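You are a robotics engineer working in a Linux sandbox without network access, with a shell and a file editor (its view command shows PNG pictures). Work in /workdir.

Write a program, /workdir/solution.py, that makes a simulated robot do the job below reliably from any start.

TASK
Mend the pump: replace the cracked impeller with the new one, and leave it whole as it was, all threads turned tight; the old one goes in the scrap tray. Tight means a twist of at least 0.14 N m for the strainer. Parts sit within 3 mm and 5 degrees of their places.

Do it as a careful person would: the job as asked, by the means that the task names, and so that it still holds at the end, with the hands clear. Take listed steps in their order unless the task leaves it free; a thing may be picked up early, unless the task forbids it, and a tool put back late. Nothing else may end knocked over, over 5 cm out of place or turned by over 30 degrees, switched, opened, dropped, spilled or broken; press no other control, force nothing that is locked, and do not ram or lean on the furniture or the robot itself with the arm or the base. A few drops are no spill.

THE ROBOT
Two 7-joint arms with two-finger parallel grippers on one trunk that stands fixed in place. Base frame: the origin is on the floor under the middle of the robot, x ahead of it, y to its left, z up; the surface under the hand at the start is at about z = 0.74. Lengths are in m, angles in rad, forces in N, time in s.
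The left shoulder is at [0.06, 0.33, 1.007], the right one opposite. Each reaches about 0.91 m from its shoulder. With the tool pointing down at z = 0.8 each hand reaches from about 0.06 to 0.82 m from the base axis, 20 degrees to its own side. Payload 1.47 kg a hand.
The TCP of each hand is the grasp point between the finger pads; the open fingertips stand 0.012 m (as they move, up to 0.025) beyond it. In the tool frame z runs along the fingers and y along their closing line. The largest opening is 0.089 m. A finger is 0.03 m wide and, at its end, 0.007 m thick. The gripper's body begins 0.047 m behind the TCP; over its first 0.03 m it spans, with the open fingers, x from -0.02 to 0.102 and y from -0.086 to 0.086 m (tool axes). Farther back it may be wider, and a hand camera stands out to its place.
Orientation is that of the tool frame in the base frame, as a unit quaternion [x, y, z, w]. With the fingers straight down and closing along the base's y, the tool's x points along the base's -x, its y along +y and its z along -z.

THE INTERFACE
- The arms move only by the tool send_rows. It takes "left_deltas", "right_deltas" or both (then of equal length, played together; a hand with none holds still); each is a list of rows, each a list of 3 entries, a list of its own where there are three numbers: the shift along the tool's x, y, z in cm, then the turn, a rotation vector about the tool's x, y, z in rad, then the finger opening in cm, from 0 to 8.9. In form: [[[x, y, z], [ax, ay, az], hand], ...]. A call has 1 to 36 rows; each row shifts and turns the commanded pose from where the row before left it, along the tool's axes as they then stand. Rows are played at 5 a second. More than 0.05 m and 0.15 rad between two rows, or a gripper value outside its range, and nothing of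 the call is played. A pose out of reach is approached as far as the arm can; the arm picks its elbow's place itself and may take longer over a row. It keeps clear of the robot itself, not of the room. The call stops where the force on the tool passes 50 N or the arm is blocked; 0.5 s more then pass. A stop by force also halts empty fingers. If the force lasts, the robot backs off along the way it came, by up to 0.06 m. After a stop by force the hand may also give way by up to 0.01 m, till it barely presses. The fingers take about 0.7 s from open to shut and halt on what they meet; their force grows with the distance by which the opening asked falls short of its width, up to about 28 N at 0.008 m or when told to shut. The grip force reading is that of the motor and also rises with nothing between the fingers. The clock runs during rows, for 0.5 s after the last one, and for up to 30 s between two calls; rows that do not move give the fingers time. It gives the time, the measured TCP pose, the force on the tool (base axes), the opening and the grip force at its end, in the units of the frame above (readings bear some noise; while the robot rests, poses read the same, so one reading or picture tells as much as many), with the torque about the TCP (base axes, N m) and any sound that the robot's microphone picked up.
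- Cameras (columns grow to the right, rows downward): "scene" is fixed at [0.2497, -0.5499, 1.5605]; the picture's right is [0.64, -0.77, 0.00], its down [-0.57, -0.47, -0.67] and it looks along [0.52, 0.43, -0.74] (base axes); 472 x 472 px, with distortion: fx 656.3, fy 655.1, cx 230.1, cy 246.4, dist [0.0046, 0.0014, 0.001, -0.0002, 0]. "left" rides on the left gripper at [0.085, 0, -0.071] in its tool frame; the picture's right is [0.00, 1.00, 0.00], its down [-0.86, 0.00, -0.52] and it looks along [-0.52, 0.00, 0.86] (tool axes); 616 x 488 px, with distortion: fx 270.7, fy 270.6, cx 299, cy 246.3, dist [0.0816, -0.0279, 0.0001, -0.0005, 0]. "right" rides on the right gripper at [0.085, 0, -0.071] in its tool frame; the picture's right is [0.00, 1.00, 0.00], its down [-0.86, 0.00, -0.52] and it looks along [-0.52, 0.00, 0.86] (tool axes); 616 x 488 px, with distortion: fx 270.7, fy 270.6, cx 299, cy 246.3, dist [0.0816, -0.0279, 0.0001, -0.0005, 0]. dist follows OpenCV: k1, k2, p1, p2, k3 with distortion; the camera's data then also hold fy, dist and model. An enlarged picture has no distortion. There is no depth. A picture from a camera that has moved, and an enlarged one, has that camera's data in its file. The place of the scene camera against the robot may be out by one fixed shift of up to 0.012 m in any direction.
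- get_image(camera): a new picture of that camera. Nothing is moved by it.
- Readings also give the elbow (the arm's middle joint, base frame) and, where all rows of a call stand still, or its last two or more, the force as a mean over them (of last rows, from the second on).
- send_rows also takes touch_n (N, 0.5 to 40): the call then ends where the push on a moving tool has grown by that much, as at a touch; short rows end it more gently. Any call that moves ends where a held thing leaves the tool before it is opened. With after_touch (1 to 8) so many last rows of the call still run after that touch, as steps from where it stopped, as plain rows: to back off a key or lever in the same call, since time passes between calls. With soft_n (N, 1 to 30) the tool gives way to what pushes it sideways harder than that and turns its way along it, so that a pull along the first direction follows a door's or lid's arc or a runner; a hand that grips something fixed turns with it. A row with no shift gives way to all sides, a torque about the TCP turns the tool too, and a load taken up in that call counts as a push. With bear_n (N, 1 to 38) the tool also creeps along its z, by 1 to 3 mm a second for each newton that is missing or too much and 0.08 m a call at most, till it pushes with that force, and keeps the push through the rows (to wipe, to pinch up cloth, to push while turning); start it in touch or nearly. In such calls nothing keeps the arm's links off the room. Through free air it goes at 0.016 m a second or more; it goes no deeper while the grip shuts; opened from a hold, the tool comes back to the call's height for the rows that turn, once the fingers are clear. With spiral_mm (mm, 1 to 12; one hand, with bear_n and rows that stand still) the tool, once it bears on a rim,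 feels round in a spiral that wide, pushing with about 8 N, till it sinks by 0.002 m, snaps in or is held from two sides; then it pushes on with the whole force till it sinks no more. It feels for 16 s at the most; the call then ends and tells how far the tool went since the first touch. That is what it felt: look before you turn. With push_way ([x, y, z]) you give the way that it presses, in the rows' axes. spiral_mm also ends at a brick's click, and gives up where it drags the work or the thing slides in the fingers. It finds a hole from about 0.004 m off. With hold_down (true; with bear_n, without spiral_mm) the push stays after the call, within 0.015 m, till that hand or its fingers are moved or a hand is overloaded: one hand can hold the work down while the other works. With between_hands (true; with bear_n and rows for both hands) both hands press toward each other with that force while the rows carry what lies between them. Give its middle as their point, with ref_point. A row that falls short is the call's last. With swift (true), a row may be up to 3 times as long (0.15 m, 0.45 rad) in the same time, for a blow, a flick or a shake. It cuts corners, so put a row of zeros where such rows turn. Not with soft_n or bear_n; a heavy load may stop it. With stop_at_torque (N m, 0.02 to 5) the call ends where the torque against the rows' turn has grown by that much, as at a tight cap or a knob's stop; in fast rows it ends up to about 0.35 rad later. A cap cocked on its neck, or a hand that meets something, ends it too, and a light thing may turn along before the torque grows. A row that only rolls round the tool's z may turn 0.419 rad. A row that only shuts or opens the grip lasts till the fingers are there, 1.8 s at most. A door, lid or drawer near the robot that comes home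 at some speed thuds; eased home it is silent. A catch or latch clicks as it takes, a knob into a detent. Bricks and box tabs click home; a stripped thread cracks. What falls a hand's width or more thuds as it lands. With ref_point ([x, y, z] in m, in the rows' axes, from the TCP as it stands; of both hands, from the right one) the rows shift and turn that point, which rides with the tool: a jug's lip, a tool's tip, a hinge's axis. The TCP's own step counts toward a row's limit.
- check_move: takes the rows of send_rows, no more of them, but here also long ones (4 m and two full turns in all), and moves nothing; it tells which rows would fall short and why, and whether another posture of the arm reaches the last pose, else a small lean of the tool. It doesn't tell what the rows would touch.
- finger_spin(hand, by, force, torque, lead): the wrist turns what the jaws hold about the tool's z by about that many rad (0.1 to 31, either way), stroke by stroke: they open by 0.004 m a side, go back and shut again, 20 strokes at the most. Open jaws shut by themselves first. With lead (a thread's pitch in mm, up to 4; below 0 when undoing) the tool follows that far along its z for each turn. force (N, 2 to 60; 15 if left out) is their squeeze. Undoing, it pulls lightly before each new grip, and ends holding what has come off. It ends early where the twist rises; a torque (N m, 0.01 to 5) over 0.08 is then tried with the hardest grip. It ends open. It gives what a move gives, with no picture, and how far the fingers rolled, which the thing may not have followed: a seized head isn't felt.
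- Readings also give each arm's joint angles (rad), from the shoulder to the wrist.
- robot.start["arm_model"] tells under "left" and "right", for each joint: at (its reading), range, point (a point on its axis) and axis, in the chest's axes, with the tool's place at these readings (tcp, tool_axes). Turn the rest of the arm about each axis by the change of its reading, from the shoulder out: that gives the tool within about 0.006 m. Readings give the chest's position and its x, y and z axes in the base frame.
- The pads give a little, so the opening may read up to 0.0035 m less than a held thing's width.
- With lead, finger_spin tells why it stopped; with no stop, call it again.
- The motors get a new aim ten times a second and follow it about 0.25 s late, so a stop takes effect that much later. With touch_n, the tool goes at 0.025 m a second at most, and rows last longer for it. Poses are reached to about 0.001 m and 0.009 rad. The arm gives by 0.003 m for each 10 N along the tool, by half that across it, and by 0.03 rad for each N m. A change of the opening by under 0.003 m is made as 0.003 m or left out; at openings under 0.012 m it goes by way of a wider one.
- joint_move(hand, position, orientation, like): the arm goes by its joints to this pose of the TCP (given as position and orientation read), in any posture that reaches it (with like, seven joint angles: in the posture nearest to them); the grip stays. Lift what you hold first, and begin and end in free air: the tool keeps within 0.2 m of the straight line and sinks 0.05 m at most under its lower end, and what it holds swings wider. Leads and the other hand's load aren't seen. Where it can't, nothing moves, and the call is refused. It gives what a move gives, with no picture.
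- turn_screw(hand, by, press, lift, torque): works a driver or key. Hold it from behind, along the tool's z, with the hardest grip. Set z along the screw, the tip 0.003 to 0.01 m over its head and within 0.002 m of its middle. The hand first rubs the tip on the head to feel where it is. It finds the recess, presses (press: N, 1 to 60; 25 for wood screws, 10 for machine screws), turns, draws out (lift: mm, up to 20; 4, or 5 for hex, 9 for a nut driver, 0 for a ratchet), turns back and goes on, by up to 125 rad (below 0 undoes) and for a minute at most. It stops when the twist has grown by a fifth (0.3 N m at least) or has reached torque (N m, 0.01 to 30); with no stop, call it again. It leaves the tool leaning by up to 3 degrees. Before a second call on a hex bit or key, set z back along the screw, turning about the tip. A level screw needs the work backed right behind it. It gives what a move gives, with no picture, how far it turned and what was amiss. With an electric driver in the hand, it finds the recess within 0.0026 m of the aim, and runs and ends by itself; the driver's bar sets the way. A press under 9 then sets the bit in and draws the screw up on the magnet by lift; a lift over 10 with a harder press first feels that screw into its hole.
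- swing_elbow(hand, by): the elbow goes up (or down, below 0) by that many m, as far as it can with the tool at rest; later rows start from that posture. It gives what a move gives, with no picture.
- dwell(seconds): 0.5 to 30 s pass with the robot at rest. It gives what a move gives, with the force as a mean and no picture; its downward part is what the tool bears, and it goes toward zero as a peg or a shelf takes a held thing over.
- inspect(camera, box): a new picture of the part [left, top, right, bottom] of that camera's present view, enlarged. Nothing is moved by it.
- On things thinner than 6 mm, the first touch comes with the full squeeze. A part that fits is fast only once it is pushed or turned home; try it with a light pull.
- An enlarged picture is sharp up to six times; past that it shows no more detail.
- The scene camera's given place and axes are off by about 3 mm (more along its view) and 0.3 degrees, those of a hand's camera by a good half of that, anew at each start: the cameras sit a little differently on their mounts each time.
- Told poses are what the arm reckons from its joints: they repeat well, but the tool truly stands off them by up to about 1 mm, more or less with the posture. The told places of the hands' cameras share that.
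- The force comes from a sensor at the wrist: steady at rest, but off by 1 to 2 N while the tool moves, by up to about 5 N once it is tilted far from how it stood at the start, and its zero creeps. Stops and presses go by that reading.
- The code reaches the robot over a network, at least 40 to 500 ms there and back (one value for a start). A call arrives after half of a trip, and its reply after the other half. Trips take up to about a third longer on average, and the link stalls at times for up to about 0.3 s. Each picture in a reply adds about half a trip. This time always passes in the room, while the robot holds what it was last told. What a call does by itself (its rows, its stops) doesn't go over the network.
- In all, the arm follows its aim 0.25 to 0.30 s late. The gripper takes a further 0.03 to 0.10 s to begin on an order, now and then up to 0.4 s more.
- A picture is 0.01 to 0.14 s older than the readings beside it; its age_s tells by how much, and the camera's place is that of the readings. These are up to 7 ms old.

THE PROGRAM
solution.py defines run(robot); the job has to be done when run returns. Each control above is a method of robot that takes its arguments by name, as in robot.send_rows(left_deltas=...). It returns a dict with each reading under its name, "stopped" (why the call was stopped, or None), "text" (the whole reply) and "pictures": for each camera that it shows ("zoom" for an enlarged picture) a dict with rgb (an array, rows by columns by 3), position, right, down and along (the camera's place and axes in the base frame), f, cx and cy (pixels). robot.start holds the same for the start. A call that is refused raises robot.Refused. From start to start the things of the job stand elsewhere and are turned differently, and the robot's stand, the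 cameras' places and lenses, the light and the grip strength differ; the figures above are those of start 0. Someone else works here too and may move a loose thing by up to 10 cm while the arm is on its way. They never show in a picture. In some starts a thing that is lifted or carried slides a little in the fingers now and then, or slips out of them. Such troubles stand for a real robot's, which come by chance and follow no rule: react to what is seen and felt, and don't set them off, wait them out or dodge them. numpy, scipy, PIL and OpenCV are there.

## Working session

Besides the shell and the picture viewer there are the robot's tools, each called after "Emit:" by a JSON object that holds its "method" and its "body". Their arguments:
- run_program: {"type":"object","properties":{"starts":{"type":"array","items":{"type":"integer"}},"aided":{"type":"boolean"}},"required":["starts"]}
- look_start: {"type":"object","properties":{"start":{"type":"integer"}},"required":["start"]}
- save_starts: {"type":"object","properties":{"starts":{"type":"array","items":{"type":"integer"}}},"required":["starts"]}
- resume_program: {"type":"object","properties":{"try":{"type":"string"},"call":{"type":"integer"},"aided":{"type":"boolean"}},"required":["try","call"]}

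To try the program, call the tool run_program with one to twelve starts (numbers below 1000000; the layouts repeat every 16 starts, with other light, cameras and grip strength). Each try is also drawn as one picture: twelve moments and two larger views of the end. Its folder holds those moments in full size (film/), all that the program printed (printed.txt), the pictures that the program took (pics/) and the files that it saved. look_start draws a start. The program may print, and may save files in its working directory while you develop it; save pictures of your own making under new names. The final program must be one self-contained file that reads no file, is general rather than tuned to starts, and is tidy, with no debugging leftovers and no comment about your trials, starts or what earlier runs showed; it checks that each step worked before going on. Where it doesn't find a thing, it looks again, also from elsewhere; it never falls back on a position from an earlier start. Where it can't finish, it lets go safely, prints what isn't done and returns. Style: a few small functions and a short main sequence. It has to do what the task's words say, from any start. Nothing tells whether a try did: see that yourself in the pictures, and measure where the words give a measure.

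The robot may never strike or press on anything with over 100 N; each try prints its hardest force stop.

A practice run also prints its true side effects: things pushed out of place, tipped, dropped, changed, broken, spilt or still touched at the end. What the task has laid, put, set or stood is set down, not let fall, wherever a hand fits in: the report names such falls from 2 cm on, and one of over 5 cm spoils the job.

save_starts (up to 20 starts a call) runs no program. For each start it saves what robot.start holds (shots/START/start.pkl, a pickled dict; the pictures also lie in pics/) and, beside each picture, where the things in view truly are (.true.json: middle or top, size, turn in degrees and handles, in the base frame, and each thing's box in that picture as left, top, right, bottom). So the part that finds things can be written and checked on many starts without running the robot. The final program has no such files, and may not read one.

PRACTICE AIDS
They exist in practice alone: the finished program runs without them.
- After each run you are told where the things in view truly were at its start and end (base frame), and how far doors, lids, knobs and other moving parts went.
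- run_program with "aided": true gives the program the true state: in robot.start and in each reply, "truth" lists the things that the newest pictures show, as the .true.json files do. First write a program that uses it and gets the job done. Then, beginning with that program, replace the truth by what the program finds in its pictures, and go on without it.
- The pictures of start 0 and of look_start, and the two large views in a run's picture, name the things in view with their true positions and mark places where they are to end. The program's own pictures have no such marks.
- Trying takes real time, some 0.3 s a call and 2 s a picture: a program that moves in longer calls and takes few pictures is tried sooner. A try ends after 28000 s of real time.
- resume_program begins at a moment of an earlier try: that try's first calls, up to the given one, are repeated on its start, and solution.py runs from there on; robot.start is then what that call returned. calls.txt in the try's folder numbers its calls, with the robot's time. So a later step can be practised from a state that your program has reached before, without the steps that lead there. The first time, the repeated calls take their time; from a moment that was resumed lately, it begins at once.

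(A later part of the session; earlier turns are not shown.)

View /tmp/imp.png

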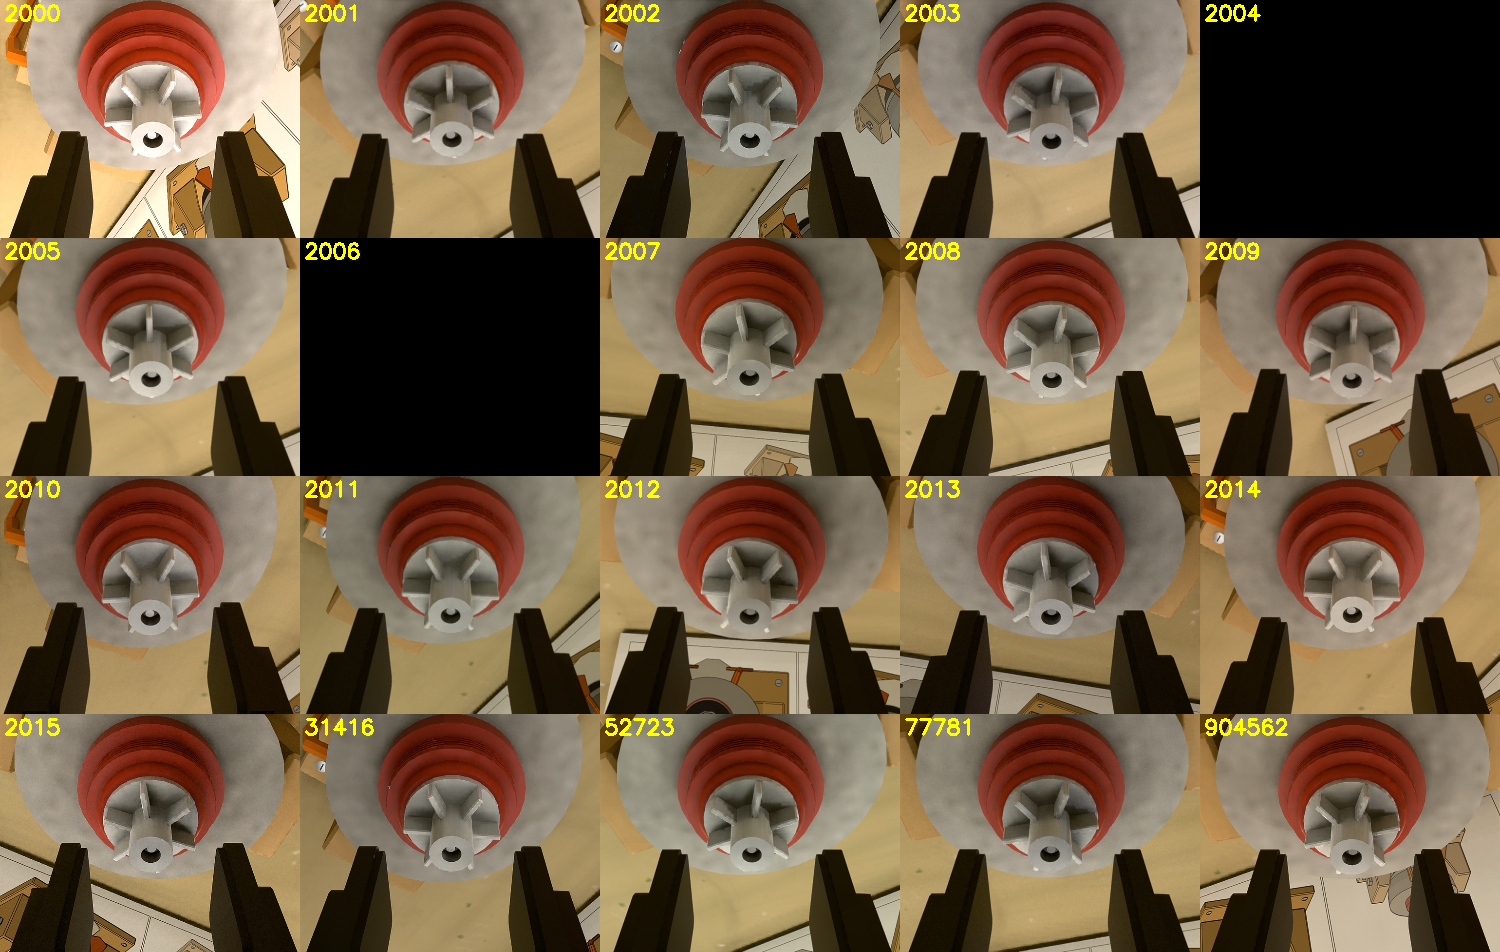

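View /workdir/runs/030_start31416/film.png

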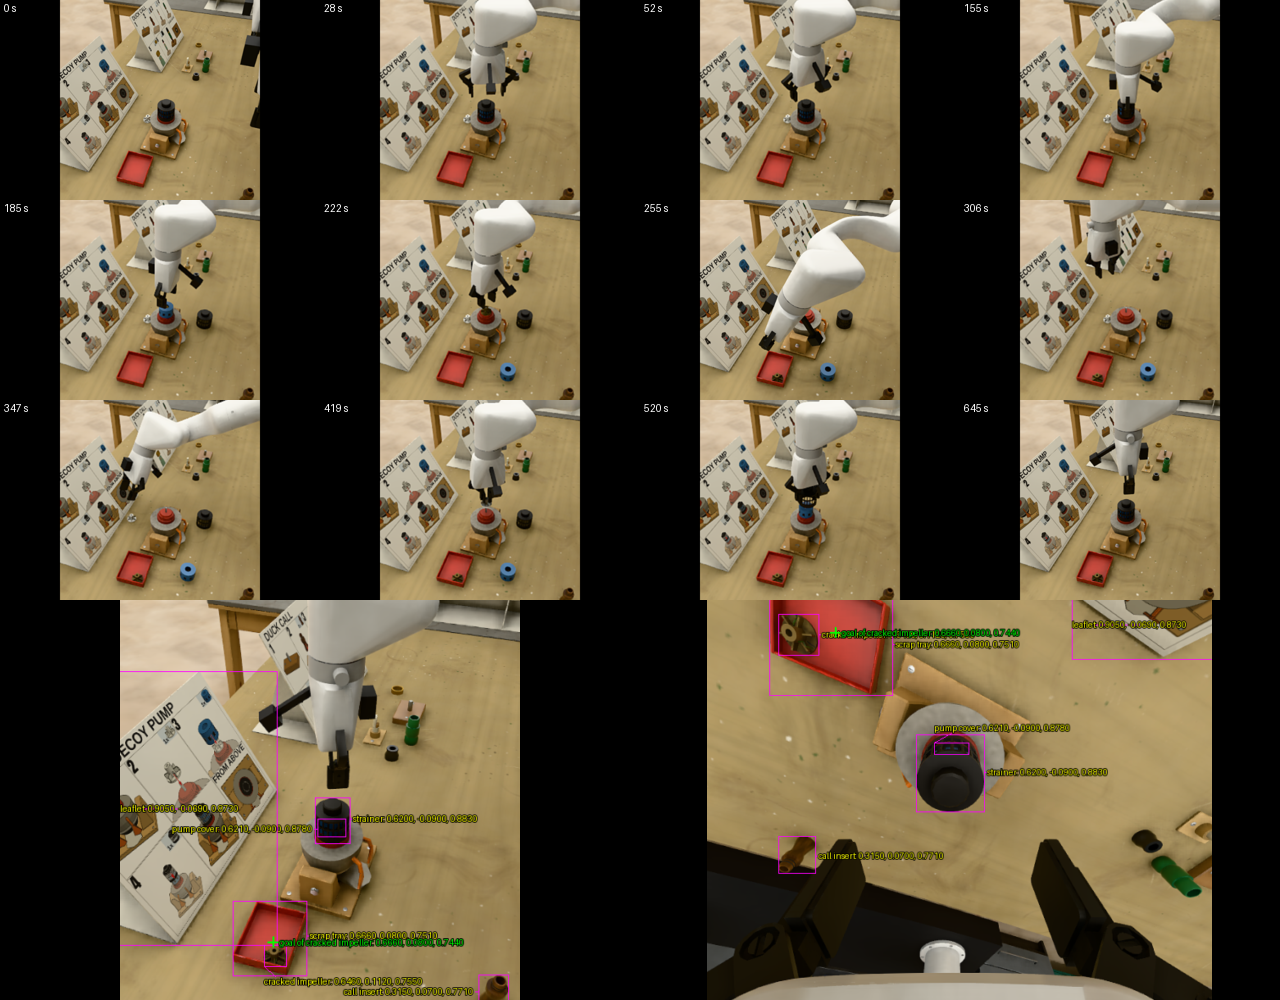

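```bash
cd /workdir && python3 - <<'EOF'
import glob,cv2,numpy as np
rows=[]
for d in ('runs/029_start2004','runs/029_start2006'):
    fs=sorted(glob.glob(d+'/pics/*_zoom.png'))[-16:]; ims=[]
    for f in fs:
        im=cv2.resize(cv2.imread(f),(190,150)); cv2.putText(im,d[-4:]+' '+f[-12:-9],(3,14),0,0.5,(0,255,255),1); ims.append(im)
    rows+=[np.hstack(ims[:8]),np.hstack(ims[8:])]
cv2.imwrite('/tmp/imp2.png',np.vstack(rows))
EOF
```

```text
(no output)
```

View /tmp/imp2.png

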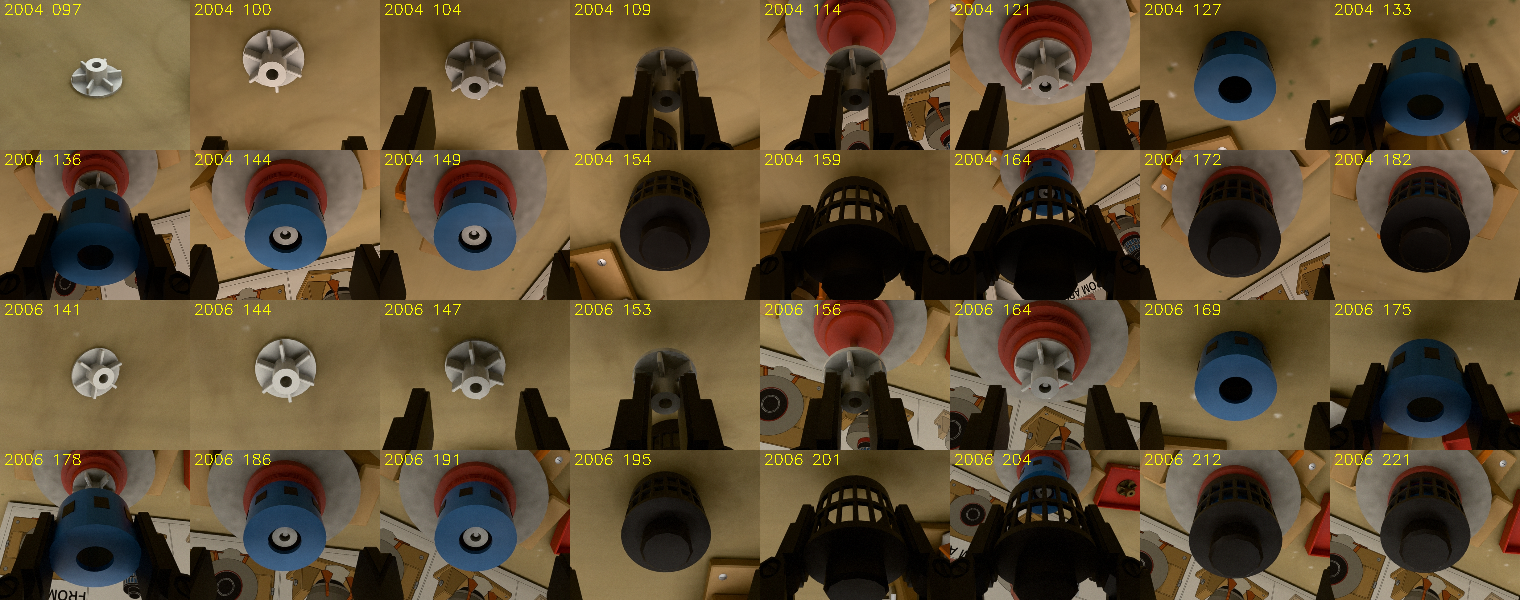

